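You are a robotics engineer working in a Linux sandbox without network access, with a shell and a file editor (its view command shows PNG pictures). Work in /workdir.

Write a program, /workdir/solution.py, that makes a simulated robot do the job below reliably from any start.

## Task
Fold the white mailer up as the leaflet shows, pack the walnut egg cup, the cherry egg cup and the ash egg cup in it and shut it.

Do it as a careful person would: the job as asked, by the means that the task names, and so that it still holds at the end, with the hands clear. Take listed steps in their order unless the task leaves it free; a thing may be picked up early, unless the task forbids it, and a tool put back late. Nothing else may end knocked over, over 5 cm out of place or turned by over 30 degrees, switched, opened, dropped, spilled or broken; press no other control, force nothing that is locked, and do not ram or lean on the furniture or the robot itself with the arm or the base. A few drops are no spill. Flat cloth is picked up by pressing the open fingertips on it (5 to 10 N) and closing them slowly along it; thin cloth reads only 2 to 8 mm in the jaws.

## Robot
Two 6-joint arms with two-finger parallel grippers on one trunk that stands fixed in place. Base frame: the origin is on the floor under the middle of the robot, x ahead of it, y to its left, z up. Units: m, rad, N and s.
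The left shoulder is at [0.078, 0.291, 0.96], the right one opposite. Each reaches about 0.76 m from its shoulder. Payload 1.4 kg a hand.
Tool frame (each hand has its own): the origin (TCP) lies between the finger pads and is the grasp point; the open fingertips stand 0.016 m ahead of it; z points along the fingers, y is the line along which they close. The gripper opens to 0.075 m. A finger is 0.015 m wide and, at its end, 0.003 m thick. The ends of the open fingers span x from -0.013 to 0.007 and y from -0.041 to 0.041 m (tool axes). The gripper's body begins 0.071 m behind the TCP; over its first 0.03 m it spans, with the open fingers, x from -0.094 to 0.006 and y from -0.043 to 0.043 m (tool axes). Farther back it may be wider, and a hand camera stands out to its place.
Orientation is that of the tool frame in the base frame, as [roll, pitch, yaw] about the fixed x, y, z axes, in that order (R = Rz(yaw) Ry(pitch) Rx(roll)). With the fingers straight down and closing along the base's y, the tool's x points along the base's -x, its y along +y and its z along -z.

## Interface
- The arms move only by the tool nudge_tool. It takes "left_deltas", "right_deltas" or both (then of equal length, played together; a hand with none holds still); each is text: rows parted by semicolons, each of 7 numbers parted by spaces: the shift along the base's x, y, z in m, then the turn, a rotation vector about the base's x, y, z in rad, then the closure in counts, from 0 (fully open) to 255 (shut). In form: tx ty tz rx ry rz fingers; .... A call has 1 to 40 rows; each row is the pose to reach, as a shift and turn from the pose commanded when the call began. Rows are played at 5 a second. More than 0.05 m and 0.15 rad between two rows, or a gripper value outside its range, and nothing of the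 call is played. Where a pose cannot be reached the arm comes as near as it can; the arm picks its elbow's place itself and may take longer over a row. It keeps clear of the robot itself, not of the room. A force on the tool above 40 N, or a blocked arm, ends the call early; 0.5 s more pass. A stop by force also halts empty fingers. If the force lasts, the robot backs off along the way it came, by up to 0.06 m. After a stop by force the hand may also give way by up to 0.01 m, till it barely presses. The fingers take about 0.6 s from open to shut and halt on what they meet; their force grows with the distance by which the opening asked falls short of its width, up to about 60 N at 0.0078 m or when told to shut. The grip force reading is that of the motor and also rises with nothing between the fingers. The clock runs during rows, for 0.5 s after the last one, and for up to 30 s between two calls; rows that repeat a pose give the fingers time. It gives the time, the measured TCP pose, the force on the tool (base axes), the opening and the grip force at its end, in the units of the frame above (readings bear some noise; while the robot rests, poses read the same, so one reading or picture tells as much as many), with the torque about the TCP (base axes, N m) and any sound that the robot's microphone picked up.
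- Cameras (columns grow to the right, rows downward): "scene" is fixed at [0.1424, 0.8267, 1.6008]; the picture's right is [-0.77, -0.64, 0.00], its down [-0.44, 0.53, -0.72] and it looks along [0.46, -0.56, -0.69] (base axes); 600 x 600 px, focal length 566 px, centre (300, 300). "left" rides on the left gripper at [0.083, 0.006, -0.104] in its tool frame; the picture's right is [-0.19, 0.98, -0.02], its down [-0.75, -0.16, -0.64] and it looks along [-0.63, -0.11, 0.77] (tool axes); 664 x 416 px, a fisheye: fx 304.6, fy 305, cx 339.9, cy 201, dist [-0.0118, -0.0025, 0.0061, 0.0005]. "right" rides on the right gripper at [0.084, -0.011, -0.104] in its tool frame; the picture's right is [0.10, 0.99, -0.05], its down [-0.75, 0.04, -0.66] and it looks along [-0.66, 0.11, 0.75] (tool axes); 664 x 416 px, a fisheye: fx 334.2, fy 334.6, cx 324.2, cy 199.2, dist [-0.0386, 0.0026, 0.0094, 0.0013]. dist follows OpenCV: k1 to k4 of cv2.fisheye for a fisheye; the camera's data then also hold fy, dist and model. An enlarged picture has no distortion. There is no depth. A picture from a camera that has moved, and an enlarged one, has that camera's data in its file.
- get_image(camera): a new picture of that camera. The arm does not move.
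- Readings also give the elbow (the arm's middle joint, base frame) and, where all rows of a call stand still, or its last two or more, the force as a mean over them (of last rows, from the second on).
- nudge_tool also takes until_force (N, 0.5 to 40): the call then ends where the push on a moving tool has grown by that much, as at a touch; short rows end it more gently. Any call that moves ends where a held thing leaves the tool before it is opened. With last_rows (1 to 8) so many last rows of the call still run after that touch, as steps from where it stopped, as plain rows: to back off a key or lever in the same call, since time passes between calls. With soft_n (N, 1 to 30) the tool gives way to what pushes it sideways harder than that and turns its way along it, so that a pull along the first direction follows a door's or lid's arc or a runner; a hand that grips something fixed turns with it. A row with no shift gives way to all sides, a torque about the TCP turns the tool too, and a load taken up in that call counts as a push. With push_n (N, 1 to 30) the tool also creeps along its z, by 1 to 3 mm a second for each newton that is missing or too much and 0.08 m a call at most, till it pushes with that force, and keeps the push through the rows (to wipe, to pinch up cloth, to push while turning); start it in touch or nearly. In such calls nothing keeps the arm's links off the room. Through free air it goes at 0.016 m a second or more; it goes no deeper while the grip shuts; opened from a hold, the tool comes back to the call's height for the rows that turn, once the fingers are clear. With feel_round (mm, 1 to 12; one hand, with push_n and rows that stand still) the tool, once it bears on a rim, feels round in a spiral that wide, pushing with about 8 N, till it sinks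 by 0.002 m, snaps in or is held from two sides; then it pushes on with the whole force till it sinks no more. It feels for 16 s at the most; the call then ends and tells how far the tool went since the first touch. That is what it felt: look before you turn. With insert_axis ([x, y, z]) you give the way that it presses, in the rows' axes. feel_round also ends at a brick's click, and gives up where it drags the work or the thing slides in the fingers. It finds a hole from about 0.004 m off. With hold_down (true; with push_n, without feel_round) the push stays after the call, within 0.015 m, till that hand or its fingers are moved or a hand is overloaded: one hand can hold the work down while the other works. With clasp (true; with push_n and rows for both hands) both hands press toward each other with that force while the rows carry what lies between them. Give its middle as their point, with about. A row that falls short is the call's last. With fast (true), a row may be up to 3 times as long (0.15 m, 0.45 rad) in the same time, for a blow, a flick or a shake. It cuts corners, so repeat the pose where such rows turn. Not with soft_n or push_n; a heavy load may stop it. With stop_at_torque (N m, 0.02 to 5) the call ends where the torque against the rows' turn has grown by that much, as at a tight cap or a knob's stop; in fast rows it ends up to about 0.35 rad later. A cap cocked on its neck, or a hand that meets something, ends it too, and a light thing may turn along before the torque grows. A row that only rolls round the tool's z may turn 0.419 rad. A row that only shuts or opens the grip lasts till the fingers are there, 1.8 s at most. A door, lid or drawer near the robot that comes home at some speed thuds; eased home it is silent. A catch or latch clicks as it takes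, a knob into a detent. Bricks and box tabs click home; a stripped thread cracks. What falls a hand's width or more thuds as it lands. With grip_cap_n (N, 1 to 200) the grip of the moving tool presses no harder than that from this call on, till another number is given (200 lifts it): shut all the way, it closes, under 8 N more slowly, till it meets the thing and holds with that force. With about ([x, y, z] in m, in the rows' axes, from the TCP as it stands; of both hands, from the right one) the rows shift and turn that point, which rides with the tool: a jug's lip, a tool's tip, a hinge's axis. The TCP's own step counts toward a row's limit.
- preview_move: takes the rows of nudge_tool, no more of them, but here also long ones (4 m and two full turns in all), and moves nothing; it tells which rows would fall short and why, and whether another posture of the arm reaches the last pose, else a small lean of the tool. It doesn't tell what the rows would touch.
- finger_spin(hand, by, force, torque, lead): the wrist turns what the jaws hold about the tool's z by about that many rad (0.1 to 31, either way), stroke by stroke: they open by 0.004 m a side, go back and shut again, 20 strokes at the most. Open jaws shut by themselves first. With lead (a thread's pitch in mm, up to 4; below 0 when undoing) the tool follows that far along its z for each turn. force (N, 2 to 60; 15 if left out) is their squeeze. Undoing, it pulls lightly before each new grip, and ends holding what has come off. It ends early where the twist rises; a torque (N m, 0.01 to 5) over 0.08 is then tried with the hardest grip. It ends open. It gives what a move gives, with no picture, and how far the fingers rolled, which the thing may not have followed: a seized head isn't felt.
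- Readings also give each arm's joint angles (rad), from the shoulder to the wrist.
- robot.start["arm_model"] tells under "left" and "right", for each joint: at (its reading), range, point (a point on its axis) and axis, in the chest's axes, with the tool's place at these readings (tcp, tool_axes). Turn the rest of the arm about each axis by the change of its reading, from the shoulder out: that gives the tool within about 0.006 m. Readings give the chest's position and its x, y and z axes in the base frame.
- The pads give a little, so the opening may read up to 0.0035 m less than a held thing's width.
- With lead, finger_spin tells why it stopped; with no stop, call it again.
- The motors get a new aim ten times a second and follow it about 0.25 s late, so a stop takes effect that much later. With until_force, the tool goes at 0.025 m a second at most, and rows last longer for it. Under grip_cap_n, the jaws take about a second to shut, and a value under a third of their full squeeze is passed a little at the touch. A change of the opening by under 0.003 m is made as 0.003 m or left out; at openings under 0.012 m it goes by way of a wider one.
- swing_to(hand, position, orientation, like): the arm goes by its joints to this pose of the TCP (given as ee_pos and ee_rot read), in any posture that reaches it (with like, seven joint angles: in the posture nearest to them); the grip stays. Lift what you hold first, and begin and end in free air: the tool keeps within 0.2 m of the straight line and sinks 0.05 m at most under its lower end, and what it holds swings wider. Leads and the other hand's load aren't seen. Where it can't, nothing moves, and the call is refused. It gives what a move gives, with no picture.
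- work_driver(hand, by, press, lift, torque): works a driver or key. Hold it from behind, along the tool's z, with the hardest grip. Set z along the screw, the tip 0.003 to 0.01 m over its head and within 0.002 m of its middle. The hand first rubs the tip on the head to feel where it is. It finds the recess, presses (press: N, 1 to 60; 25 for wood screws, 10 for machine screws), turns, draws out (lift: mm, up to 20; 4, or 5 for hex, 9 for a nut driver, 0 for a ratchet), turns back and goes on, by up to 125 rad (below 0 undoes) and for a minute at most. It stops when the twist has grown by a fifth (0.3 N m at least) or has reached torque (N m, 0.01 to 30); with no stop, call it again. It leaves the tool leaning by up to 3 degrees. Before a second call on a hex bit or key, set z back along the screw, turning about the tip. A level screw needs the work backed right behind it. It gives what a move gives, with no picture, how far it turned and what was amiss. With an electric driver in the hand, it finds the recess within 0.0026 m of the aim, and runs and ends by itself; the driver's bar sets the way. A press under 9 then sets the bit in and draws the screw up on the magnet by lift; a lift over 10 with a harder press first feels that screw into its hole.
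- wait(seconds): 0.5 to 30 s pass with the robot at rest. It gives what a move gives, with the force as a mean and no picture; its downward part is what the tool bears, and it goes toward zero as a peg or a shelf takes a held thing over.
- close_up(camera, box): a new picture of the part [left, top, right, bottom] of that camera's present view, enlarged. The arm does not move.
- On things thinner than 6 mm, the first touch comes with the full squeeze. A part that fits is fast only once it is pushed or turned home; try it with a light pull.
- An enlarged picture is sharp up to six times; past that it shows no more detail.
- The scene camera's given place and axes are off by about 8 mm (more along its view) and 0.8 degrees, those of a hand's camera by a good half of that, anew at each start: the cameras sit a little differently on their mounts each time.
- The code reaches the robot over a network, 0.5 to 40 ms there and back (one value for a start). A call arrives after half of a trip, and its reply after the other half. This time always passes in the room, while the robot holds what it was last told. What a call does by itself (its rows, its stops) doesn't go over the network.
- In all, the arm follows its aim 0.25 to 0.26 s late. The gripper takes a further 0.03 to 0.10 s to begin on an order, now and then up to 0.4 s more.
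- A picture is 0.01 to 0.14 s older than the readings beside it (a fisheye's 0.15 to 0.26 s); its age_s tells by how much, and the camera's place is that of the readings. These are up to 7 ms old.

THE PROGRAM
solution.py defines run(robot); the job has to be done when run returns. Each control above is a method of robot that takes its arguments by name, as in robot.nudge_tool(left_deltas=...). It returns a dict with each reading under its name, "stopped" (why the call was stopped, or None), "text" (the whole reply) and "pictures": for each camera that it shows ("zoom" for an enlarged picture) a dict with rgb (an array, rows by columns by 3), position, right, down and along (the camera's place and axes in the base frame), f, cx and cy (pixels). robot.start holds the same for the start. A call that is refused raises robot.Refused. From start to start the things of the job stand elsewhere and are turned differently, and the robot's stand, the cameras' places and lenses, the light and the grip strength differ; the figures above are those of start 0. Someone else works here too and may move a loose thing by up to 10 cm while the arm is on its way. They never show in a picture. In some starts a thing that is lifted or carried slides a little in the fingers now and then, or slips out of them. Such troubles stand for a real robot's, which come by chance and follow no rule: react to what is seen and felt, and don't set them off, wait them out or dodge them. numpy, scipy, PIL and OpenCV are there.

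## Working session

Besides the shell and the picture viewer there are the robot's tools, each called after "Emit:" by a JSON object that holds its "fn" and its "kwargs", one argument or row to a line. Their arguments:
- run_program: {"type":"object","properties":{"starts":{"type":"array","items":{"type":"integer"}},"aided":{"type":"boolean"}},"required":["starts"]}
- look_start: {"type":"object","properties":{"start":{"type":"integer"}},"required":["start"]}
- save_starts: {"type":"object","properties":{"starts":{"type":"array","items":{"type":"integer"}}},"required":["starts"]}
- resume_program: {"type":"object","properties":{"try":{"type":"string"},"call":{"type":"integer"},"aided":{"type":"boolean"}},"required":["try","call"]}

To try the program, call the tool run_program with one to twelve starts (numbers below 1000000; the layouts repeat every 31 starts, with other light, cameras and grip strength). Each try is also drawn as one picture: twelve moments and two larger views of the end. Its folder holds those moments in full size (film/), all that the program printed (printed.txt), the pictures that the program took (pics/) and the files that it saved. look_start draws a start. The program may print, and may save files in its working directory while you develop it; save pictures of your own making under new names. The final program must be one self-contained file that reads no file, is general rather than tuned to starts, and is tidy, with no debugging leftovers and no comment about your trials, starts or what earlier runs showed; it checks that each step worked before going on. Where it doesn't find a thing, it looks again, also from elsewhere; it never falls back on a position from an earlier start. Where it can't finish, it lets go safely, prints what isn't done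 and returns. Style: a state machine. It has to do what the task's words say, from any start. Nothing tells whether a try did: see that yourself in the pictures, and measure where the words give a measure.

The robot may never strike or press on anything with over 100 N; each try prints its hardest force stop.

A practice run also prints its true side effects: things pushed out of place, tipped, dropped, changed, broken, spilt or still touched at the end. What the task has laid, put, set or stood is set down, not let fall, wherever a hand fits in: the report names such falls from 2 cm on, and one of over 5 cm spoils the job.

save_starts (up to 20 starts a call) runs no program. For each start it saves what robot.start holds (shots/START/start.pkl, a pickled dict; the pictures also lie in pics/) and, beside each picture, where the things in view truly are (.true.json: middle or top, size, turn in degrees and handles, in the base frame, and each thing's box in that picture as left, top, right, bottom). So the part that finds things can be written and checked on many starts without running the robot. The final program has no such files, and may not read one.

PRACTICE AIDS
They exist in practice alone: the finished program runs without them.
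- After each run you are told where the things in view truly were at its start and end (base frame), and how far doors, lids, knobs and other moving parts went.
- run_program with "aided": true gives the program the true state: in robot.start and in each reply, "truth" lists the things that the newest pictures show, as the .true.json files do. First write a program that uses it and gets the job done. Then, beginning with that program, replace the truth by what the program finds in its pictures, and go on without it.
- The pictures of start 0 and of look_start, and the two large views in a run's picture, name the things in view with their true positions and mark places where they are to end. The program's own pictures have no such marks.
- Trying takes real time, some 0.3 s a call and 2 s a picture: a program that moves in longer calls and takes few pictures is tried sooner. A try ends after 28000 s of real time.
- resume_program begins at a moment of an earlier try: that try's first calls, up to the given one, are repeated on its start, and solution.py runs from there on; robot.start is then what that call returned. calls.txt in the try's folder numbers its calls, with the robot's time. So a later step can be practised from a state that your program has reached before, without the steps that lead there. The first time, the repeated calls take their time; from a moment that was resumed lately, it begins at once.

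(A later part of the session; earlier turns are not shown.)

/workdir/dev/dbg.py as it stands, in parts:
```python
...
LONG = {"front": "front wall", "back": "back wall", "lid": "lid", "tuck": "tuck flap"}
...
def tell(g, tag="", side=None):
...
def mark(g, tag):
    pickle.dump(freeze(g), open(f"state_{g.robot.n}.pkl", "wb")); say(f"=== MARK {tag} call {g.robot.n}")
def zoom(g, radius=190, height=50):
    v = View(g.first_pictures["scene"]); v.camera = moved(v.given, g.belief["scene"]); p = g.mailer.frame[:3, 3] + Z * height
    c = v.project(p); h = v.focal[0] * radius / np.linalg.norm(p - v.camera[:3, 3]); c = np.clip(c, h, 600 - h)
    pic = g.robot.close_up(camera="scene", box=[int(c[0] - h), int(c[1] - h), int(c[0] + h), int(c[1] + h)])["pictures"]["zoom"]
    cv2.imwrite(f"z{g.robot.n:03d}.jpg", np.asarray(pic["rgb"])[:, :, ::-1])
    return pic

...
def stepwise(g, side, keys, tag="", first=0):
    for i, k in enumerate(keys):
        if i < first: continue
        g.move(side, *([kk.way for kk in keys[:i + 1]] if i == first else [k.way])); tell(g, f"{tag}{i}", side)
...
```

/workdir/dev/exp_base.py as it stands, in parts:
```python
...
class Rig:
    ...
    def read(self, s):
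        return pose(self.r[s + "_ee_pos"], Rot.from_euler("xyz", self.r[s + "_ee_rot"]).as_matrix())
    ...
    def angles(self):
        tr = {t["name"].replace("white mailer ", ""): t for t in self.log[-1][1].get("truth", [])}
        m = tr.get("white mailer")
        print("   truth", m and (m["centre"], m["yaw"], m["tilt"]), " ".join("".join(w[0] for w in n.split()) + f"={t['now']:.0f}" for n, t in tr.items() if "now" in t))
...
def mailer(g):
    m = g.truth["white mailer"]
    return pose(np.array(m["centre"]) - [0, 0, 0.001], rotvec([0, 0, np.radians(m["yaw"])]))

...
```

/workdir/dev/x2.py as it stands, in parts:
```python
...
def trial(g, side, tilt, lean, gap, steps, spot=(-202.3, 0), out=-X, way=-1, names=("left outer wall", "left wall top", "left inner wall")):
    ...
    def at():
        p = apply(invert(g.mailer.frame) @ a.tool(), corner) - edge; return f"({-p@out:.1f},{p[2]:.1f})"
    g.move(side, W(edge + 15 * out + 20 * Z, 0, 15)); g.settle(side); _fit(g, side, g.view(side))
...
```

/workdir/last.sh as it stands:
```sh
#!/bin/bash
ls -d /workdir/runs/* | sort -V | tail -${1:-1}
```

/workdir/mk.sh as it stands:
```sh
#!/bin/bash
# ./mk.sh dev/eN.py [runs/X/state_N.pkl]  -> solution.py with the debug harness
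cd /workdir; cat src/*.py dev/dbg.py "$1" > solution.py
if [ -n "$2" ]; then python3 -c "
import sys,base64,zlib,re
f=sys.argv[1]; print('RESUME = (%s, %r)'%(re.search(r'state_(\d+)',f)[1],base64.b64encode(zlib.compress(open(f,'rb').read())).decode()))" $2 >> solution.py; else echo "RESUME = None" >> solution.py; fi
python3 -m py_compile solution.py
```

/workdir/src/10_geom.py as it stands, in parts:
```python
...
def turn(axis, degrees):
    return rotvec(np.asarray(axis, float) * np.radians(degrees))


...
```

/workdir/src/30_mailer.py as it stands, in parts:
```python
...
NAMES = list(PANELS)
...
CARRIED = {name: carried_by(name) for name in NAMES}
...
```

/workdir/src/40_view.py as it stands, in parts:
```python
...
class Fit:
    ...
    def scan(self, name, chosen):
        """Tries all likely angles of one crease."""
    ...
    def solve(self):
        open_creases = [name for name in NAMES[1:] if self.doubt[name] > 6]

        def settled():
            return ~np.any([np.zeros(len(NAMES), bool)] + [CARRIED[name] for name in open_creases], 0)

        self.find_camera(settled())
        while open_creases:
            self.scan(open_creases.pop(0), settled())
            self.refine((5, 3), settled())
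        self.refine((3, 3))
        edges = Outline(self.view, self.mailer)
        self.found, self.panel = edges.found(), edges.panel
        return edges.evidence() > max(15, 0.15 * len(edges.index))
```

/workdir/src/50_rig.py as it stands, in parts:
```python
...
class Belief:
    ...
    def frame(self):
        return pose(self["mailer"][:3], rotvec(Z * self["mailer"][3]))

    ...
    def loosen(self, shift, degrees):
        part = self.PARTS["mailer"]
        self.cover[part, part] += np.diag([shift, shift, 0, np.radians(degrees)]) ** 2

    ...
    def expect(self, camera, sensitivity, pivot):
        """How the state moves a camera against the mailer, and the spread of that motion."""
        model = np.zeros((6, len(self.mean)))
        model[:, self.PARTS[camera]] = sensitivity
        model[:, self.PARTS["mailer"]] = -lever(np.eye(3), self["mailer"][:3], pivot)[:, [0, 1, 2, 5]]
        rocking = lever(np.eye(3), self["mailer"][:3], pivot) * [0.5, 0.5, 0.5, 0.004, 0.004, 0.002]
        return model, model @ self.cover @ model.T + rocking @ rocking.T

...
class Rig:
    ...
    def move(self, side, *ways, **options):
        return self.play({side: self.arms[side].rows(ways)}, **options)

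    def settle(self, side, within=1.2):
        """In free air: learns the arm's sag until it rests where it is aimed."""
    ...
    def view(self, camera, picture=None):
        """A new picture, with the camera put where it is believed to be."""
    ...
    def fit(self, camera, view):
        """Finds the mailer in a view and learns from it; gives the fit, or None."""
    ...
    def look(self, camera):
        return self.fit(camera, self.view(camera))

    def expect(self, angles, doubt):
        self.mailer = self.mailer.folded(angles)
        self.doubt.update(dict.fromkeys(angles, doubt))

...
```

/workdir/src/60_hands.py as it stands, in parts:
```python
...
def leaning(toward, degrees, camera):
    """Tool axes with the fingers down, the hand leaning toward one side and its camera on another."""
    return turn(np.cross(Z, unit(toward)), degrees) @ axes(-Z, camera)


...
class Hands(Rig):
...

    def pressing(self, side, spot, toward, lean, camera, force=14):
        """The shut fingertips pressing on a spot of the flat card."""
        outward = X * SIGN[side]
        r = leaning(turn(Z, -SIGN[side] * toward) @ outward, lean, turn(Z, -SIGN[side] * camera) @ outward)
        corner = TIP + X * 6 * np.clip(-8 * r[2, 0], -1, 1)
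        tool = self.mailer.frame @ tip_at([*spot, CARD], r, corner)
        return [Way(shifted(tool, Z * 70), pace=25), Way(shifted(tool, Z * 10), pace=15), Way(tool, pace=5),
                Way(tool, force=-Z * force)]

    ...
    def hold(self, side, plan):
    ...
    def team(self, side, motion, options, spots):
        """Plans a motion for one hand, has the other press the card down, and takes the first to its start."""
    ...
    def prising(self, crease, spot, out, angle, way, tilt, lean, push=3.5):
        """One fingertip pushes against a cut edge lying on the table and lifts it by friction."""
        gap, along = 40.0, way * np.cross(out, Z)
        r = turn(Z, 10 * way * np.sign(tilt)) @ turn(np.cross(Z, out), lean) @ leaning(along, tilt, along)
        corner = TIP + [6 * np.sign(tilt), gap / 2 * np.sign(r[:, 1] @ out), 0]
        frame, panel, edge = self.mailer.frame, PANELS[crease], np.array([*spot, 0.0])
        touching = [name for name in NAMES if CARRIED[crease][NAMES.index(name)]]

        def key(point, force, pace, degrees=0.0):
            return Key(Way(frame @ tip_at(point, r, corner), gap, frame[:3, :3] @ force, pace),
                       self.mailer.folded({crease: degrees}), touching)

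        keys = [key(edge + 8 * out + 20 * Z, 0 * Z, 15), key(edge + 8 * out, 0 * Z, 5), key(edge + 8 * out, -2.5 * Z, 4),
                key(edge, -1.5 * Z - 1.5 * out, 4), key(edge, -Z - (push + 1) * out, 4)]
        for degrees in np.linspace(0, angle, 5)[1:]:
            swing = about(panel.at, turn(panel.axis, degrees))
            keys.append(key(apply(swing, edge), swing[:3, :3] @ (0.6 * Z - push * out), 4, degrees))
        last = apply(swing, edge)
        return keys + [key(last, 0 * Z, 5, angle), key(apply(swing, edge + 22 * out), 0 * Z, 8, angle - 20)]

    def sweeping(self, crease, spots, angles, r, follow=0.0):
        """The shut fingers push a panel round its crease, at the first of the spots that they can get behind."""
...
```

Emit:
{"fn": "resume_program", "kwargs": {
  "try": "015_start13",
  "call": 24,
  "aided": true
}}

```text
start 13: the program ran to its end; ended at 200 s after 98 calls; force stops 0; side effects: order box is still touched; picture: runs/017_start13/film.png
truly, at the start (base frame, m): white mailer middle [0.41, 0.018, 0.746], turned -72.0 degrees; walnut egg cup middle [0.436, -0.306, 0.768], turned -77.0 degrees; white mailer inside top [0.414, 0.019, 0.747], turned -72.0 degrees; cherry egg cup middle [0.31, -0.228, 0.768], turned -109.0 degrees; ash egg cup middle [0.39, -0.217, 0.768], turned -77.0 degrees; white mailer front wall middle [0.329, -0.008, 0.746], turned to 0.0 degrees (shut 90.0, open 0.0); white mailer left front ear middle [0.295, 0.101, 0.746], turned to -0.0 degrees (shut 90.0, open 0.0); white mailer left outer wall middle [0.374, 0.13, 0.746], turned to 0.0 degrees (shut 90.0, open 0.0); white mailer left wall top middle [0.365, 0.158, 0.746], turned to 0.0 degrees (shut 90.0, open 0.0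); white mailer right front ear middle [0.365, -0.116, 0.746], turned to -0.0 degrees (shut 90.0, open 0.0); white mailer left inner wall middle [0.356, 0.186, 0.746], turned to 0.0 degrees (shut 90.0, open 0.0); white mailer right inner wall middle [0.464, -0.15, 0.746], turned to 0.0 degrees (shut 90.0, open 0.0); white mailer right wall top middle [0.455, -0.122, 0.746], turned to 0.0 degrees (shut 90.0, open 0.0); white mailer right outer wall middle [0.446, -0.094, 0.746], turned to 0.0 degrees (shut 90.0, open 0.0); white mailer back wall middle [0.491, 0.044, 0.746], turned to -0.0 degrees (shut 90.0, open 0.0); white mailer left back ear middle [0.455, 0.152, 0.746], turned to 0.0 degrees (shut 90.0, open 0.0)
truly, at the end (base frame, m): white mailer middle [0.411, 0.015, 0.746], turned -72.0 degrees; walnut egg cup middle [0.436, -0.306, 0.768], turned -77.0 degrees; white mailer inside top [0.415, 0.016, 0.747], turned -72.0 degrees; cherry egg cup middle [0.31, -0.228, 0.768], turned -109.0 degrees; ash egg cup middle [0.39, -0.217, 0.768], turned -77.0 degrees; white mailer left front ear middle [0.296, 0.098, 0.746], turned to 0.2 degrees (shut 90.0, open 0.0); white mailer back wall middle [0.493, 0.042, 0.746], turned to 0.0 degrees (shut 90.0, open 0.0); white mailer left wall top middle [0.366, 0.155, 0.746], turned to 0.1 degrees (shut 90.0, open 0.0); white mailer left outer wall middle [0.375, 0.127, 0.746], turned to -0.0 degrees (shut 90.0, open 0.0); white mailer front wall middle [0.33, -0.011, 0.746], turned to 0.0 degrees (shut 90.0, open 0.0); white mailer left inner wall middle [0.357, 0.183, 0.747], turned to 0.3 degrees (shut 90.0, open 0.0); white mailer right outer wall middle [0.448, -0.097, 0.746], turned to 0.0 degrees (shut 90.0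, open 0.0); white mailer right back ear middle [0.527, -0.067, 0.746], turned to 0.0 degrees (shut 90.0, open 0.0); white mailer right front ear middle [0.367, -0.119, 0.746], turned to 0.0 degrees (shut 90.0, open 0.0); white mailer left back ear middle [0.456, 0.15, 0.746], turned to 0.0 degrees (shut 90.0, open 0.0); white mailer right wall top middle [0.457, -0.125, 0.746], turned to -0.0 degrees (shut 90.0, open 0.0)
truly, parts that move: white mailer front wall turns from 90 (shut) to 0 (open) degrees: 0 at the start, 0 to 0 on the way, 0 at the end; white mailer left front ear turns from 90 (shut) to 0 (open) degrees: -0 at the start, -0 to 6.7 on the way, 0.2 at the end; white mailer left outer wall turns from 90 (shut) to 0 (open) degrees: 0 at the start, 0 to 7.3 on the way, -0 at the end; white mailer left wall top turns from 90 (shut) to 0 (open) degrees: 0 at the start, 0 to 3.3 on the way, 0.1 at the end; white mailer right front ear turns from 90 (shut) to 0 (open) degrees: -0 at the start, -0 to -0 on the way, 0 at the end; white mailer left inner wall turns from 90 (shut) to 0 (open) degrees: 0 at the start, 0 to 2.9 on the way, 0.3 at the end; white mailer right inner wall turns from 90 (shut) to 0 (open) degrees: 0 at the start, 0 to 0 on the way, 0 at the end; white mailer right wall top turns from 90 (shut) to 0 (open) degrees: 0 at the start, 0 to 0 on the way, -0 at the end
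```

```bash
cd /workdir && cat $(./last.sh)/out.txt | cut -c1-520
```

```text
tilt 12 lean 11 gap 40: (-22.6,3.7)0.0/-0.0/-0.0 (-22.8,2.5)0.0/-0.0/-0.0 (-22.1,2.2)0.0/-0.0/-0.0 (-14.1,4.4)0.0/-0.0/-0.0 (-14.8,2.6)0.0/-0.0/-0.0 (-15.3,2.0)0.0/-0.0/-0.0 (-8.7,4.6)0.0/-0.0/-0.0 (-9.5,2.5)0.0/-0.0/-0.0 (-9.8,2.0)0.0/-0.0/-0.0 (-4.3,5.8)0.0/-0.0/-0.0 (-5.7,2.3)0.0/-0.0/-0.0 (-6.7,2.1)0.0/-0.0/-0.0 
tilt 0 lean 11 gap 0: (-7.2,2.6)0.0/-0.0/-0.0 (-7.3,2.1)0.0/-0.0/-0.0 (-0.5,3.4)0.0/-0.0/-0.0 (-0.5,3.1)0.0/-0.0/-0.0 (-0.0,2.7)-0.0/-0.0/-0.0 (-0.4,4.0)0.0/-0.0/-0.0 (10.6,14.9)0.0/-0.0/-0.0 
tilt 0 lean 25 gap 40: (-7.9,2.6)0.0/-0.0/-0.0 (-8.3,2.4)0.0/-0.0/-0.0 (-1.0,3.4)0.0/-0.0/-0.0 (0.2,3.4)0.0/-0.0/-0.0 (0.4,3.2)0.0/-0.0/-0.0 (0.1,4.1)0.0/-0.0/-0.0 (10.1,14.8)0.0/-0.0/-0.0 
tilt 0 lean 45 gap 40: (-7.6,2.3)0.0/-0.0/-0.0 (-8.0,1.8)0.0/-0.0/-0.0 (-0.7,3.3)0.0/0.0/-0.0 (0.4,3.3)0.0/0.0/-0.0 (1.2,3.4)-0.0/-0.0/-0.0 (0.8,4.2)0.0/-0.0/0.0 (0.4,9.3)1.5/1.1/1.0 
tilt 0 lean 60 gap 40: (-7.3,3.2)0.6/1.3/1.3 (-7.9,2.4)0.6/1.3/1.3 (-0.5,3.6)0.6/1.3/1.3 (5.7,3.5)2.0/1.3/1.3 (9.1,3.2)2.8/1.4/1.3 (10.7,8.8)4.9/2.2/1.9 (10.8,16.0)7.3/3.3/2.9 
tilt 0 lean 45 gap 0: (-7.0,3.0)-0.0/0.9/1.0 (-7.8,2.1)-0.0/0.9/1.0 (-2.1,3.4)-0.0/0.8/1.0 (-0.9,3.6)-0.0/0.8/1.0 (1.9,3.7)-0.0/0.8/1.0 (1.7,4.5)-0.0/0.8/1.0 (9.2,12.5)-0.0/0.1/0.3 
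tilt 0 lean 11 gap 40: (-5.8,3.3)0.0/0.0 (-6.1,2.8)0.0/0.0 (0.3,3.5)-0.0/0.0 (1.2,3.6)-0.0/0.0 (1.4,3.2)-0.0/0.0 (0.9,4.2)0.0/0.0 (1.8,10.9)6.7/0.0 
=== MARK end call 122
```

```bash
cd /workdir
python3 - <<'E'
p='/workdir/src/60_hands.py'; s=open(p).read()
s=s.replace("r = turn(Z, 10 * way * np.sign(tilt)) @ turn(","r = turn(")
s=s.replace("np.array([*spot, 0.0])\n        touching","np.array([*spot, 1.0])\n        touching")
open(p,'w').write(s)
E
cat > dev/x1.py <<'E'
def experiment(g):
    motion = lambda *o: g.prising("back", (-128.6, 185), -X, 45, *o)
    o = g.team("left", motion, [(-1, t, 8, 3) for t in (12, 25, 35, 42)] + [(1, -t, 8, 3) for t in (15, 25)], [(40, 30), (40, 0), (40, -30), (65, -20)])
    g.look("left")
    stepwise(g, "left", motion(*o), "prise", 3)
    g.expect({"back": 20}, 15); g.expect({"lid": 5, "left wing": 5}, 10); g.belief.loosen(3, 2)
    g.look("left")
    for target in (70, 100, 120):
        a0 = g.mailer.angles["back"]
        motion = lambda lean, tilt, follow: g.sweeping("back", [(-100, 175)], np.linspace(a0 - 10, target, 5), turn(X, -tilt) @ leaning(-X, lean, -X), follow)
        o = g.team("left", motion, [(l, t, f) for f in (0.5, 0.25, 0) for l in (55, 40, 70) for t in (0, 15, -15)], [(40, 30), (40, 0), (40, -30), (65, -20), (130, 0)])
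        stepwise(g, "left", motion(*o), "sweep", 1)
        g.move("left", motion(*o)[0].way); tell(g, "back", "left")
        g.expect({"back": target - 20}, 15); g.expect({"lid": 5, "left wing": 5}, 10); g.belief.loosen(3, 2)
        g.look("left")
        g.fit("scene", g.view("scene", zoom(g, 230)))
E
./mk.sh dev/x1.py tmp/state_24.pkl
```

```text
(no output)
```

Emit:
{"fn": "resume_program", "kwargs": {
  "try": "015_start13",
  "call": 24,
  "aided": true
}}

```text
start 13: the program ran to its end; ended at 211 s after 61 calls; force stops 0; side effects: order box right side is still touched; picture: runs/018_start13/film.png
truly, at the start (base frame, m): white mailer middle [0.41, 0.018, 0.746], turned -72.0 degrees; walnut egg cup middle [0.436, -0.306, 0.768], turned -77.0 degrees; white mailer inside top [0.414, 0.019, 0.747], turned -72.0 degrees; cherry egg cup middle [0.31, -0.228, 0.768], turned -109.0 degrees; ash egg cup middle [0.39, -0.217, 0.768], turned -77.0 degrees; white mailer front wall middle [0.329, -0.008, 0.746], turned to 0.0 degrees (shut 90.0, open 0.0); white mailer left front ear middle [0.295, 0.101, 0.746], turned to -0.0 degrees (shut 90.0, open 0.0); white mailer left outer wall middle [0.374, 0.13, 0.746], turned to 0.0 degrees (shut 90.0, open 0.0); white mailer left wall top middle [0.365, 0.158, 0.746], turned to 0.0 degrees (shut 90.0, open 0.0); white mailer right front ear middle [0.365, -0.116, 0.746], turned to -0.0 degrees (shut 90.0, open 0.0); white mailer left inner wall middle [0.356, 0.186, 0.746], turned to 0.0 degrees (shut 90.0, open 0.0); white mailer right inner wall middle [0.464, -0.15, 0.746], turned to 0.0 degrees (shut 90.0, open 0.0); white mailer right wall top middle [0.455, -0.122, 0.746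], turned to 0.0 degrees (shut 90.0, open 0.0); white mailer right outer wall middle [0.446, -0.094, 0.746], turned to 0.0 degrees (shut 90.0, open 0.0); white mailer back wall middle [0.491, 0.044, 0.746], turned to -0.0 degrees (shut 90.0, open 0.0); white mailer left back ear middle [0.455, 0.152, 0.746], turned to 0.0 degrees (shut 90.0, open 0.0)
truly, at the end (base frame, m): white mailer middle [0.414, 0.021, 0.746], turned -75.0 degrees; walnut egg cup middle [0.436, -0.306, 0.768], turned -77.0 degrees; white mailer inside top [0.418, 0.022, 0.747], turned -75.0 degrees; cherry egg cup middle [0.31, -0.228, 0.768], turned -109.0 degrees; ash egg cup middle [0.39, -0.217, 0.768], turned -77.0 degrees; white mailer right outer wall middle [0.445, -0.093, 0.746], turned to -0.0 degrees (shut 90.0, open 0.0); white mailer right wall top middle [0.453, -0.121, 0.746], turned to 0.3 degrees (shut 90.0, open 0.0); white mailer right inner wall middle [0.46, -0.149, 0.747], turned to 0.0 degrees (shut 90.0, open 0.0); white mailer right front ear middle [0.363, -0.111, 0.746], turned to 0.0 degrees (shut 90.0, open 0.0); white mailer right back ear middle [0.525, -0.067, 0.746], turned to 0.0 degrees (shut 90.0, open 0.0); white mailer left back ear middle [0.466, 0.153, 0.746], turned to 0.0 degrees (shut 90.0, open 0.0); white mailer left lid wing middle [0.554, 0.165, 0.746], turned to -0.0 degrees (shut 90.0, open 0.0); white mailer front wall middle [0.332, -0.001, 0.746], turned to 0.0 degrees (shut 90.0, open 0.0); white mailer back wall middle [0.497, 0.043, 0.746], turned to 0.0 degrees (shut 90.0, open 0.0); white mailer left outer wall middle [0.384, 0.135, 0.746], turned to 0.0 degrees (shut 90.0, open 0.0); white mailer left wall top middle [0.376, 0.163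, 0.746], turned to -0.0 degrees (shut 90.0, open 0.0)
truly, parts that move: white mailer front wall turns from 90 (shut) to 0 (open) degrees: 0 at the start, 0 to 0 on the way, 0 at the end; white mailer left front ear turns from 90 (shut) to 0 (open) degrees: -0 at the start, -0 to -0 on the way, 0 at the end; white mailer left outer wall turns from 90 (shut) to 0 (open) degrees: 0 at the start, 0 to 0 on the way, 0 at the end; white mailer left wall top turns from 90 (shut) to 0 (open) degrees: 0 at the start, 0 to 0 on the way, -0 at the end; white mailer right front ear turns from 90 (shut) to 0 (open) degrees: -0 at the start, -0 to -0 on the way, 0 at the end; white mailer left inner wall turns from 90 (shut) to 0 (open) degrees: 0 at the start, 0 to 0 on the way, -0 at the end; white mailer right inner wall turns from 90 (shut) to 0 (open) degrees: 0 at the start, 0 to 0 on the way, 0 at the end; white mailer right wall top turns from 90 (shut) to 0 (open) degrees: 0 at the start, 0 to 0.3 on the way, 0.3 at the end
```

```bash
cd /workdir && cat $(./last.sh)/out.txt | cut -c1-220
```

```text
     plan l [(17, (-1, 12, 8, 3)), (40, (-1, 25, 8, 3))] 0.1s
     plan r [(18, ((40, 30), 30, 25, 90))] 0.0s
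[31] look l 0.97x114 0.0s box=[410  18 746],-72,0 est=[407.9  23.7 742.6],-71.2 
[32] prise3 l tip=[-107.7  188.5    6.4] aim=[-109.   190.9    5. ] F=[-2. -2.  1.] o=40 box=[410  18 746],-72,0 
[33] prise4 l tip=[-105.7  188.2    6.1] aim=[-109.   190.9    5. ] F=[-6. -4.  2.] o=40 box=[410  18 746],-73,0 
[34] prise5 l tip=[-94.6 188.7  33.2] aim=[-109.   188.4   29.7] F=[ 3.  4. -1.] o=40 box=[410  18 746],-73,0 
[35] prise6 l tip=[-93.1 179.2  55.4] aim=[-109.   181.1   53.4] F=[ 1.  3. -1.] o=40 box=[410  18 746],-73,0 
[36] prise7 l tip=[-90.8 168.1  78.4] aim=[-109.   169.4   75.2] F=[ 1.  3. -1.] o=40 box=[410  18 746],-73,0 
[37] prise8 l tip=[-91.9 151.8  98.4] aim=[-109.   153.7   94.3] F=[1. 2. 1.] o=40 box=[410  18 746],-73,0 
[38] prise9 l tip=[-108.2  149.5   93.7] aim=[-109.   153.7   94.3] F=[-2. -2.  0.] o=40 box=[410  18 746],-73,0 
[39] prise10 l tip=[-132.   152.1   91.7] aim=[-131.   153.7   94.3] F=[2. 3. 0.] o=40 box=[410  18 746],-73,0 
[40] look l 0.98x175 0.5s box=[410  18 746],-73,0 est=[408.4  26.4 742.5],-71.5 
     plan l [(3, (40, 0, 0)), (3, (40, -15, 0.25))] 0.2s
     plan r [(34, ((40, 30), 30, 25, 0))] 0.0s
[49] sweep1 l tip=[-91.1 183.3   7. ] aim=[-100.   196.8    5.9] F=[-1. -3.  3.] o=0 box=[412  19 746],-74,0 
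[50] sweep2 l tip=[-87.6 208.5   7.5] aim=[-100.   221.2    5.9] F=[-0. -3.  3.] o=0 box=[413  20 746],-74,0 
[51] sweep3 l tip=[-94.4 206.7  18.5] aim=[-100.   208.1   27.6] F=[ 1.  1. -1.] o=0 box=[413  20 746],-74,0 
[52] sweep4 l tip=[-95.6 127.9  93.5] aim=[-100.   124.4  100.7] F=[ 1.  1. -1.] o=0 box=[413  20 746],-74,0 
[53] back l tip=[-95.7 154.2   7.5] aim=[-100.   152.7    5.8] F=[-1. -2.  2.] o=0 box=[413  20 746],-74,0 
[54] look l 0.65x113 0.7s box=[413  20 746],-74,0 est=[408.3  26.  742.4],-73.3  back=-0/36 lid=0/3~5 lw=-0/3~4
[55] look s 0.62x304 0.2s box=[413  20 746],-74,0 est=[408.2  23.6 741.7],-74.0  back=-0/36 lid=0/11
     plan l [(0, (40, -15, 0.25)), (0, (40, 0, 0))] 0.2s
     plan r [(11, ((65, -20), 65, 25, 180))] 0.4s
[64] sweep1 l tip=[-96.1 216.9   8. ] aim=[-100.   217.9    6. ] F=[-0. -1.  5.] o=0 box=[413  20 746],-75,0 
[65] sweep2 l tip=[-108.9  200.6   52.3] aim=[-100.   192.3   63. ] F=[ 0.  1. -1.] o=0 box=[413  20 746],-75,0 
[66] sweep3 l tip=[-107.4  112.9  103. ] aim=[-100.   104.1  111.6] F=[1. 1. 0.] o=0 box=[413  20 746],-75,0 
[67] sweep4 l tip=[-106.5   64.   112.3] aim=[-100.    55.7  118.4] F=[1. 1. 0.] o=0 box=[413  20 746],-75,0 
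[68] back l tip=[-106.3  212.     5.9] aim=[-100.   217.8    5.9] F=[-3. -7.  6.] o=0 box=[414  20 746],-75,0 
[69] look l FAILED 0.7s box=[414  20 746],-75,0 est=[408.2  23.6 741.7],-74.0  back=0/80~15 lid=-0/5~10 lw=-0/5~10
[70] look s FAILED 0.5s box=[414  20 746],-75,0 est=[408.2  23.6 741.7],-74.0  back=0/80~15 lid=-0/5~10 lw=-0/5~10
     plan l [(22, (55, 0, 0.5)), (25, (55, 15, 0.5))] 0.0s
     plan r [(16, ((130, 0), 0, 25, 135))] 0.5s
[79] sweep1 l tip=[-96.8  87.9 114.8] aim=[-100.    88.6  114.2] F=[ 0.  2. -0.] o=0 box=[414  21 746],-75,0 
[80] sweep2 l tip=[-96.8  59.4 118.8] aim=[-100.    60.   117.7] F=[ 1.  2. -1.] o=0 box=[414  21 746],-75,0 
[81] sweep3 l tip=[-97.3  30.9 116.6] aim=[-100.    30.8  114. ] F=[-1.  1.  1.] o=0 box=[414  21 746],-75,0 
[82] sweep4 l tip=[-97.2   4.9 106.2] aim=[-100.     4.9  104.1] F=[0. 2. 1.] o=0 box=[414  21 746],-75,0 
[83] back l tip=[-96.4 115.1 105.4] aim=[-100.   115.4  104. ] F=[-0. -2. -0.] o=0 box=[414  21 746],-75,0 
[84] look l FAILED 0.7s box=[414  21 746],-75,0 est=[408.2  23.6 741.7],-74.0  back=0/100~15 lw=-0/5~10
[85] look s 0.98x210 0.5s box=[414  21 746],-75,0 est=[410.1  24.5 742. ],-74.4  back=0/100~15 lw=-0/5~10
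=== MARK end call 85
```

```bash
cd /workdir && python3 - <<'E'
s=open('dev/x2.py').read()
s=s[:s.index('def experiment')].replace('f"({-p@out:.1f},{p[2]:.1f})"','f"({-p@out:.1f},{p[2]:.1f},F{(g.mailer.frame[:3,:3].T@a.force)@out:.0f})"')+'''
def experiment(g):
    motion = lambda *o: g.prising("back", (-128.6, 185), -X, 10, *o)
    o = g.team("left", motion, [(-1, 25, 7)], [(40, 30)])
    for push in (3, 5):
        steps = [(-6, 8, 0, 0), (-6, 1, 2, 0), (0, 1, 1, 2), (0, 1, 1, push), (0, 1, 0, push), (0, 4, 0, push), (0, 7, 0, push), (0, 12, 0, push), (0, 18, 0, push)]
        trial(g, "left", 25, 8, 40, steps, (-128.6, 190), names=("back wall", "left lid wing"))
        trial(g, "left", 35, 8, 40, steps, (-79, 250), names=("back wall", "left lid wing"))
        trial(g, "left", 10, 8, 40, steps, (-143, 85), names=("back wall", "left back ear"))
'''
open('dev/x2.py','w').write(s)
E
./mk.sh dev/x2.py tmp/state_24.pkl
```

```text
(no output)
```

Emit:
{"fn": "resume_program", "kwargs": {
  "try": "015_start13",
  "call": 24,
  "aided": true
}}

```text
start 13: the program ran to its end; ended at 184 s after 93 calls; force stops 0; side effects: order box is still touched; picture: runs/019_start13/film.png
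truly, at the start (base frame, m): white mailer middle [0.41, 0.018, 0.746], turned -72.0 degrees; walnut egg cup middle [0.436, -0.306, 0.768], turned -77.0 degrees; white mailer inside top [0.414, 0.019, 0.747], turned -72.0 degrees; cherry egg cup middle [0.31, -0.228, 0.768], turned -109.0 degrees; ash egg cup middle [0.39, -0.217, 0.768], turned -77.0 degrees; white mailer front wall middle [0.329, -0.008, 0.746], turned to 0.0 degrees (shut 90.0, open 0.0); white mailer left front ear middle [0.295, 0.101, 0.746], turned to -0.0 degrees (shut 90.0, open 0.0); white mailer left outer wall middle [0.374, 0.13, 0.746], turned to 0.0 degrees (shut 90.0, open 0.0); white mailer left wall top middle [0.365, 0.158, 0.746], turned to 0.0 degrees (shut 90.0, open 0.0); white mailer right front ear middle [0.365, -0.116, 0.746], turned to -0.0 degrees (shut 90.0, open 0.0); white mailer left inner wall middle [0.356, 0.186, 0.746], turned to 0.0 degrees (shut 90.0, open 0.0); white mailer right inner wall middle [0.464, -0.15, 0.746], turned to 0.0 degrees (shut 90.0, open 0.0); white mailer right wall top middle [0.455, -0.122, 0.746], turned to 0.0 degrees (shut 90.0, open 0.0); white mailer right outer wall middle [0.446, -0.094, 0.746], turned to 0.0 degrees (shut 90.0, open 0.0); white mailer back wall middle [0.491, 0.044, 0.746], turned to -0.0 degrees (shut 90.0, open 0.0); white mailer left back ear middle [0.455, 0.152, 0.746], turned to 0.0 degrees (shut 90.0, open 0.0)
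truly, at the end (base frame, m): white mailer middle [0.414, 0.018, 0.746], turned -76.0 degrees; walnut egg cup middle [0.436, -0.306, 0.768], turned -77.0 degrees; white mailer inside top [0.418, 0.019, 0.747], turned -76.0 degrees; cherry egg cup middle [0.31, -0.228, 0.768], turned -109.0 degrees; ash egg cup middle [0.39, -0.217, 0.768], turned -77.0 degrees; white mailer left back ear middle [0.468, 0.149, 0.748], turned to 3.5 degrees (shut 90.0, open 0.0); white mailer back wall middle [0.497, 0.039, 0.746], turned to -0.0 degrees (shut 90.0, open 0.0); white mailer right outer wall middle [0.443, -0.096, 0.746], turned to 0.0 degrees (shut 90.0, open 0.0); white mailer right back ear middle [0.524, -0.072, 0.746], turned to 0.0 degrees (shut 90.0, open 0.0); white mailer left wall top middle [0.378, 0.161, 0.746], turned to 0.0 degrees (shut 90.0, open 0.0); white mailer left outer wall middle [0.386, 0.132, 0.746], turned to 0.0 degrees (shut 90.0, open 0.0); white mailer left inner wall middle [0.371, 0.189, 0.746], turned to 0.0 degrees (shut 90.0, open 0.0); white mailer left lid wing middle [0.556, 0.16, 0.746], turned to 0.0 degrees (shut 90.0, open 0.0); white mailer right wall top middle [0.45, -0.125, 0.746], turned to -0.0 degrees (shut 90.0, open 0.0); white mailer front wall middle [0.332, -0.003, 0.746], turned to 0.0 degrees (shut 90.0, open 0.0); white mailer right inner wall middle [0.458, -0.153, 0.746], turned to -0.0 degrees (shut 90.0, open 0.0)
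truly, parts that move: white mailer front wall turns from 90 (shut) to 0 (open) degrees: 0 at the start, 0 to 0 on the way, 0 at the end; white mailer left front ear turns from 90 (shut) to 0 (open) degrees: -0 at the start, -0 to -0 on the way, -0 at the end; white mailer left outer wall turns from 90 (shut) to 0 (open) degrees: 0 at the start, 0 to 0 on the way, 0 at the end; white mailer left wall top turns from 90 (shut) to 0 (open) degrees: 0 at the start, 0 to 0 on the way, 0 at the end; white mailer right front ear turns from 90 (shut) to 0 (open) degrees: -0 at the start, -0 to -0 on the way, 0 at the end; white mailer left inner wall turns from 90 (shut) to 0 (open) degrees: 0 at the start, 0 to 0 on the way, 0 at the end; white mailer right inner wall turns from 90 (shut) to 0 (open) degrees: 0 at the start, 0 to 0 on the way, -0 at the end; white mailer right wall top turns from 90 (shut) to 0 (open) degrees: 0 at the start, 0 to 0 on the way, -0 at the end
```

```bash
cd /workdir && cat $(./last.sh)/out.txt | cut -c1-320
```

```text
tilt 25 lean 8 gap 40: (-7.0,1.2,F0)0.0/-0.0 (9.1,6.7,F-2)0.0/-0.0 (18.3,8.3,F0)0.0/-0.0 (21.8,10.6,F-0)0.0/-0.0 (21.0,11.7,F-1)0.0/-0.0 (22.2,16.2,F-1)0.0/-0.0 (23.2,24.4,F-0)0.0/-0.0 (23.1,29.7,F-1)0.0/-0.0 
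tilt 35 lean 8 gap 40: (-7.8,-0.2,F2)0.0/-0.0 (2.0,1.1,F2)0.0/-0.0 (3.2,1.5,F1)0.0/0.0 (4.6,1.3,F3)0.0/0.0 (5.3,2.4,F3)0.0/0.0 (5.3,2.4,F2)0.0/0.0 (5.2,7.3,F3)1.2/0.0 (5.5,12.4,F2)2.0/0.0 
tilt 10 lean 8 gap 40: (-5.6,2.2,F1)0.0/0.0 (2.2,2.4,F2)-0.0/0.0 (2.6,3.2,F2)-0.0/0.0 (3.1,3.4,F1)-0.0/-0.0 (2.5,3.4,F2)-0.0/0.0 (2.3,6.0,F3)-0.0/2.8 (3.9,13.2,F2)-0.0/9.7 (11.1,19.6,F0)-0.0/0.7 
tilt 25 lean 8 gap 40: (-7.6,1.2,F1)0.0/0.0 (3.6,1.6,F1)0.0/0.1 (7.7,1.8,F3)0.0/0.0 (21.3,7.0,F0)0.0/-0.0 (29.6,9.2,F-1)0.0/-0.0 (30.1,12.3,F-1)0.0/-0.0 (32.1,19.9,F-0)0.0/-0.0 (32.3,25.0,F0)0.0/-0.0 
tilt 35 lean 8 gap 40: (-6.2,1.7,F0)0.0/-0.0 (9.6,2.7,F2)0.0/-0.0 (16.6,3.3,F1)0.0/0.0 (29.1,6.4,F-0)0.0/0.0 (35.3,9.7,F-1)0.0/0.0 (36.0,14.0,F1)0.0/0.0 (38.0,21.2,F0)0.0/0.0 (39.3,28.3,F-0)0.0/0.0 
tilt 10 lean 8 gap 40: (-3.6,1.9,F-0)0.0/0.7 (7.2,2.6,F3)0.0/0.1 (8.4,3.5,F4)0.0/0.1 (8.7,4.3,F5)0.0/0.9 (8.7,5.0,F3)0.0/1.3 (8.4,7.6,F3)0.0/4.9 (10.3,14.4,F4)-0.0/11.5 (12.0,22.1,F3)-0.0/19.8 
=== MARK end call 117
```

```bash
cd /workdir
python3 - <<'E'
p='/workdir/src/60_hands.py'; s=open(p).read()
a=s.index("        keys = [key(edge + 8 * out + 20"); b=s.index("        for degrees in np.linspace(0, angle, 5)")
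s=s[:a]+'''        keys = [key(edge + 8 * out + 20 * Z, 0 * Z, 15), key(edge + 8 * out, 0 * Z, 5), key(edge + 8 * out, -3.5 * Z, 4),
                key(edge, -3.5 * Z - 1.5 * out, 4), key(edge, -3 * Z - (push + 1.5) * out, 4),
                key(edge, -Z - (push + 0.5) * out, 2), key(edge, -push * out, 2)]
'''+s[b:]
s=s.replace("np.array([*spot, 1.0])\n        touching","np.array([*spot, 1.0]) - 1.5 * out\n        touching").replace("force=14","force=18")
open(p,'w').write(s)
p='/workdir/src/40_view.py'; s=open(p).read()
s=s.replace('''            self.scan(open_creases.pop(0), settled())
''','''            name = open_creases.pop(0)
            self.scan(name, settled() | CARRIED[name])
''')
open(p,'w').write(s)
p='/workdir/dev/dbg.py'; s=open(p).read()
s+='''
def cheat(g):
    r = g.robot
    g.expect({n: r.truth[LONG[n]]["now"] for n in NAMES[1:] if LONG[n] in r.truth and r.age[LONG[n]] >= r.n - 2}, 1.0)
def peek(g, side, radius=200):
    g.belief.loosen(3, 2); pic = zoom(g, radius); v = g.view(side); cheat(g); g.fit(side, v); cheat(g)
'''
open(p,'w').write(s)
E
cat > dev/x1.py <<'E'
def experiment(g):
    motion = lambda *o: g.prising("back", (-128.6, 185), -X, 45, *o)
    o = g.team("left", motion, [(-1, t, 8, 2.5) for t in (12, 25, 35, 42)], [(40, 30), (40, 0), (40, -30), (65, -20)])
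    g.look("left")
    stepwise(g, "left", motion(*o), "prise", 5)
    peek(g, "left")
    if g.mailer.angles["back"] < 8: return
    mark(g, "prised")
    for target in (70, 100, 115):
        a0 = g.mailer.angles["back"]
        motion = lambda lean, tilt, follow: g.sweeping("back", [(-100, 175), (-112, 180)], np.linspace(a0 - 8, target, 4), turn(X, -tilt) @ leaning(-X, lean, X), follow)
        o = g.team("left", motion, [(l, t, f) for f in (0.25, 0.5, 0) for l in (55, 40, 70, 30) for t in (0, 15, -15)], [(40, 30), (40, 0), (40, -30), (65, -20), (130, 0)])
        stepwise(g, "left", motion(*o), "sweep", 1)
        g.move("left", motion(*o)[0].way); tell(g, "back", "left")
        peek(g, "left")
E
./mk.sh dev/x1.py tmp/state_24.pkl
```

```text
(no output)
```

Emit:
{"fn": "resume_program", "kwargs": {
  "try": "015_start13",
  "call": 24,
  "aided": true
}}

```text
start 13: the program ran to its end; ended at 109 s after 15 calls; force stops 0; side effects: order box is still touched; picture: runs/020_start13/film.png
truly, at the start (base frame, m): white mailer middle [0.41, 0.018, 0.746], turned -72.0 degrees; walnut egg cup middle [0.436, -0.306, 0.768], turned -77.0 degrees; white mailer inside top [0.414, 0.019, 0.747], turned -72.0 degrees; cherry egg cup middle [0.31, -0.228, 0.768], turned -109.0 degrees; ash egg cup middle [0.39, -0.217, 0.768], turned -77.0 degrees; white mailer front wall middle [0.329, -0.008, 0.746], turned to 0.0 degrees (shut 90.0, open 0.0); white mailer left front ear middle [0.295, 0.101, 0.746], turned to -0.0 degrees (shut 90.0, open 0.0); white mailer left outer wall middle [0.374, 0.13, 0.746], turned to 0.0 degrees (shut 90.0, open 0.0); white mailer left wall top middle [0.365, 0.158, 0.746], turned to 0.0 degrees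 (shut 90.0, open 0.0); white mailer right front ear middle [0.365, -0.116, 0.746], turned to -0.0 degrees (shut 90.0, open 0.0); white mailer left inner wall middle [0.356, 0.186, 0.746], turned to 0.0 degrees (shut 90.0, open 0.0); white mailer right inner wall middle [0.464, -0.15, 0.746], turned to 0.0 degrees (shut 90.0, open 0.0); white mailer right wall top middle [0.455, -0.122, 0.746], turned to 0.0 degrees (shut 90.0, open 0.0); white mailer right outer wall middle [0.446, -0.094, 0.746], turned to 0.0 degrees (shut 90.0, open 0.0); white mailer back wall middle [0.491, 0.044, 0.746], turned to -0.0 degrees (shut 90.0, open 0.0); white mailer left back ear middle [0.455, 0.152, 0.746], turned to 0.0 degrees (shut 90.0, open 0.0)
truly, at the end (base frame, m): white mailer middle [0.41, 0.018, 0.746], turned -73.0 degrees; walnut egg cup middle [0.436, -0.306, 0.768], turned -77.0 degrees; white mailer inside top [0.414, 0.019, 0.747], turned -73.0 degrees; cherry egg cup middle [0.31, -0.228, 0.768], turned -109.0 degrees; ash egg cup middle [0.39, -0.217, 0.768], turned -77.0 degrees; white mailer back wall middle [0.492, 0.044, 0.746], turned to -0.0 degrees (shut 90.0, open 0.0); white mailer right outer wall middle [0.446, -0.095, 0.746], turned to 0.0 degrees (shut 90.0, open 0.0); white mailer right back ear middle [0.525, -0.066, 0.746], turned to 0.0 degrees (shut 90.0, open 0.0); white mailer right wall top middle [0.455, -0.123, 0.746], turned to -0.0 degrees (shut 90.0, open 0.0); white mailer left lid wing middle [0.544, 0.168, 0.747], turned to 0.8 degrees (shut 90.0, open 0.0); white mailer left back ear middle [0.456, 0.152, 0.746], turned to 0.0 degrees (shut 90.0, open 0.0); white mailer front wall middle [0.329, -0.008, 0.746], turned to 0.0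 degrees (shut 90.0, open 0.0); white mailer right inner wall middle [0.463, -0.15, 0.746], turned to -0.0 degrees (shut 90.0, open 0.0); white mailer right front ear middle [0.364, -0.116, 0.746], turned to 0.0 degrees (shut 90.0, open 0.0); white mailer lid middle [0.572, 0.069, 0.746], turned to 0.0 degrees (shut 90.0, open 0.0); white mailer right lid wing middle [0.605, -0.028, 0.746], turned to 0.0 degrees (shut 90.0, open 0.0)
truly, parts that move: white mailer front wall turns from 90 (shut) to 0 (open) degrees: 0 at the start, 0 to 0 on the way, 0 at the end; white mailer left front ear turns from 90 (shut) to 0 (open) degrees: -0 at the start, -0 to -0 on the way, -0 at the end; white mailer left outer wall turns from 90 (shut) to 0 (open) degrees: 0 at the start, 0 to 0 on the way, 0 at the end; white mailer left wall top turns from 90 (shut) to 0 (open) degrees: 0 at the start, 0 to 0 on the way, 0 at the end; white mailer right front ear turns from 90 (shut) to 0 (open) degrees: -0 at the start, -0 to -0 on the way, 0 at the end; white mailer left inner wall turns from 90 (shut) to 0 (open) degrees: 0 at the start, 0 to 0 on the way, 0 at the end; white mailer right inner wall turns from 90 (shut) to 0 (open) degrees: 0 at the start, 0 to 0 on the way, -0 at the end; white mailer right wall top turns from 90 (shut) to 0 (open) degrees: 0 at the start, 0 to 0 on the way, -0 at the end
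```

```bash
cd /workdir && cat $(./last.sh)/out.txt | cut -c1-220
```

```text
     plan l [(17, (-1, 12, 8, 2.5)), (40, (-1, 25, 8, 2.5))] 0.1s
     plan r [(18, ((40, 30), 30, 25, 90))] 0.0s
[29] look l 0.97x115 0.1s box=[410  18 746],-72,0 est=[408.   23.7 742.6],-71.2 
[30] prise5 l tip=[-106.3  190.2    6.4] aim=[-107.5  190.9    5. ] F=[-2. -1.  2.] o=40 box=[410  18 746],-73,0 
[31] prise6 l tip=[-106.2  190.2    7.4] aim=[-107.5  190.9    5. ] F=[-3.  1.  2.] o=40 box=[410  18 746],-73,0 
[32] prise7 l tip=[-92.2 191.9  34.8] aim=[-107.5  188.4   29.7] F=[ 1.  1. -1.] o=40 box=[410  18 746],-73,0 
[33] prise8 l tip=[-91.8 182.9  58.6] aim=[-107.5  181.1   53.4] F=[ 0.  2. -1.] o=40 box=[410  18 746],-73,0 
[34] prise9 l tip=[-91.7 169.8  79.5] aim=[-107.5  169.4   75.2] F=[ 1.  0. -1.] o=40 box=[410  18 746],-73,0 
[35] prise10 l tip=[-91.9 153.1  98.9] aim=[-107.5  153.7   94.3] F=[ 0.  1. -0.] o=40 box=[410  18 746],-73,0 
[36] prise11 l tip=[-104.4  151.1   95.2] aim=[-107.5  153.7   94.3] F=[ 1.  3. -0.] o=40 box=[410  18 746],-73,0 
[37] prise12 l tip=[-129.2  153.6   93.1] aim=[-129.5  153.7   94.3] F=[1. 1. 0.] o=40 box=[410  18 746],-73,0 
[39] look l 0.98x177 0.1s box=[410  18 746],-73,0 est=[409.   25.3 742.6],-71.4 
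=== MARK end call 39
```

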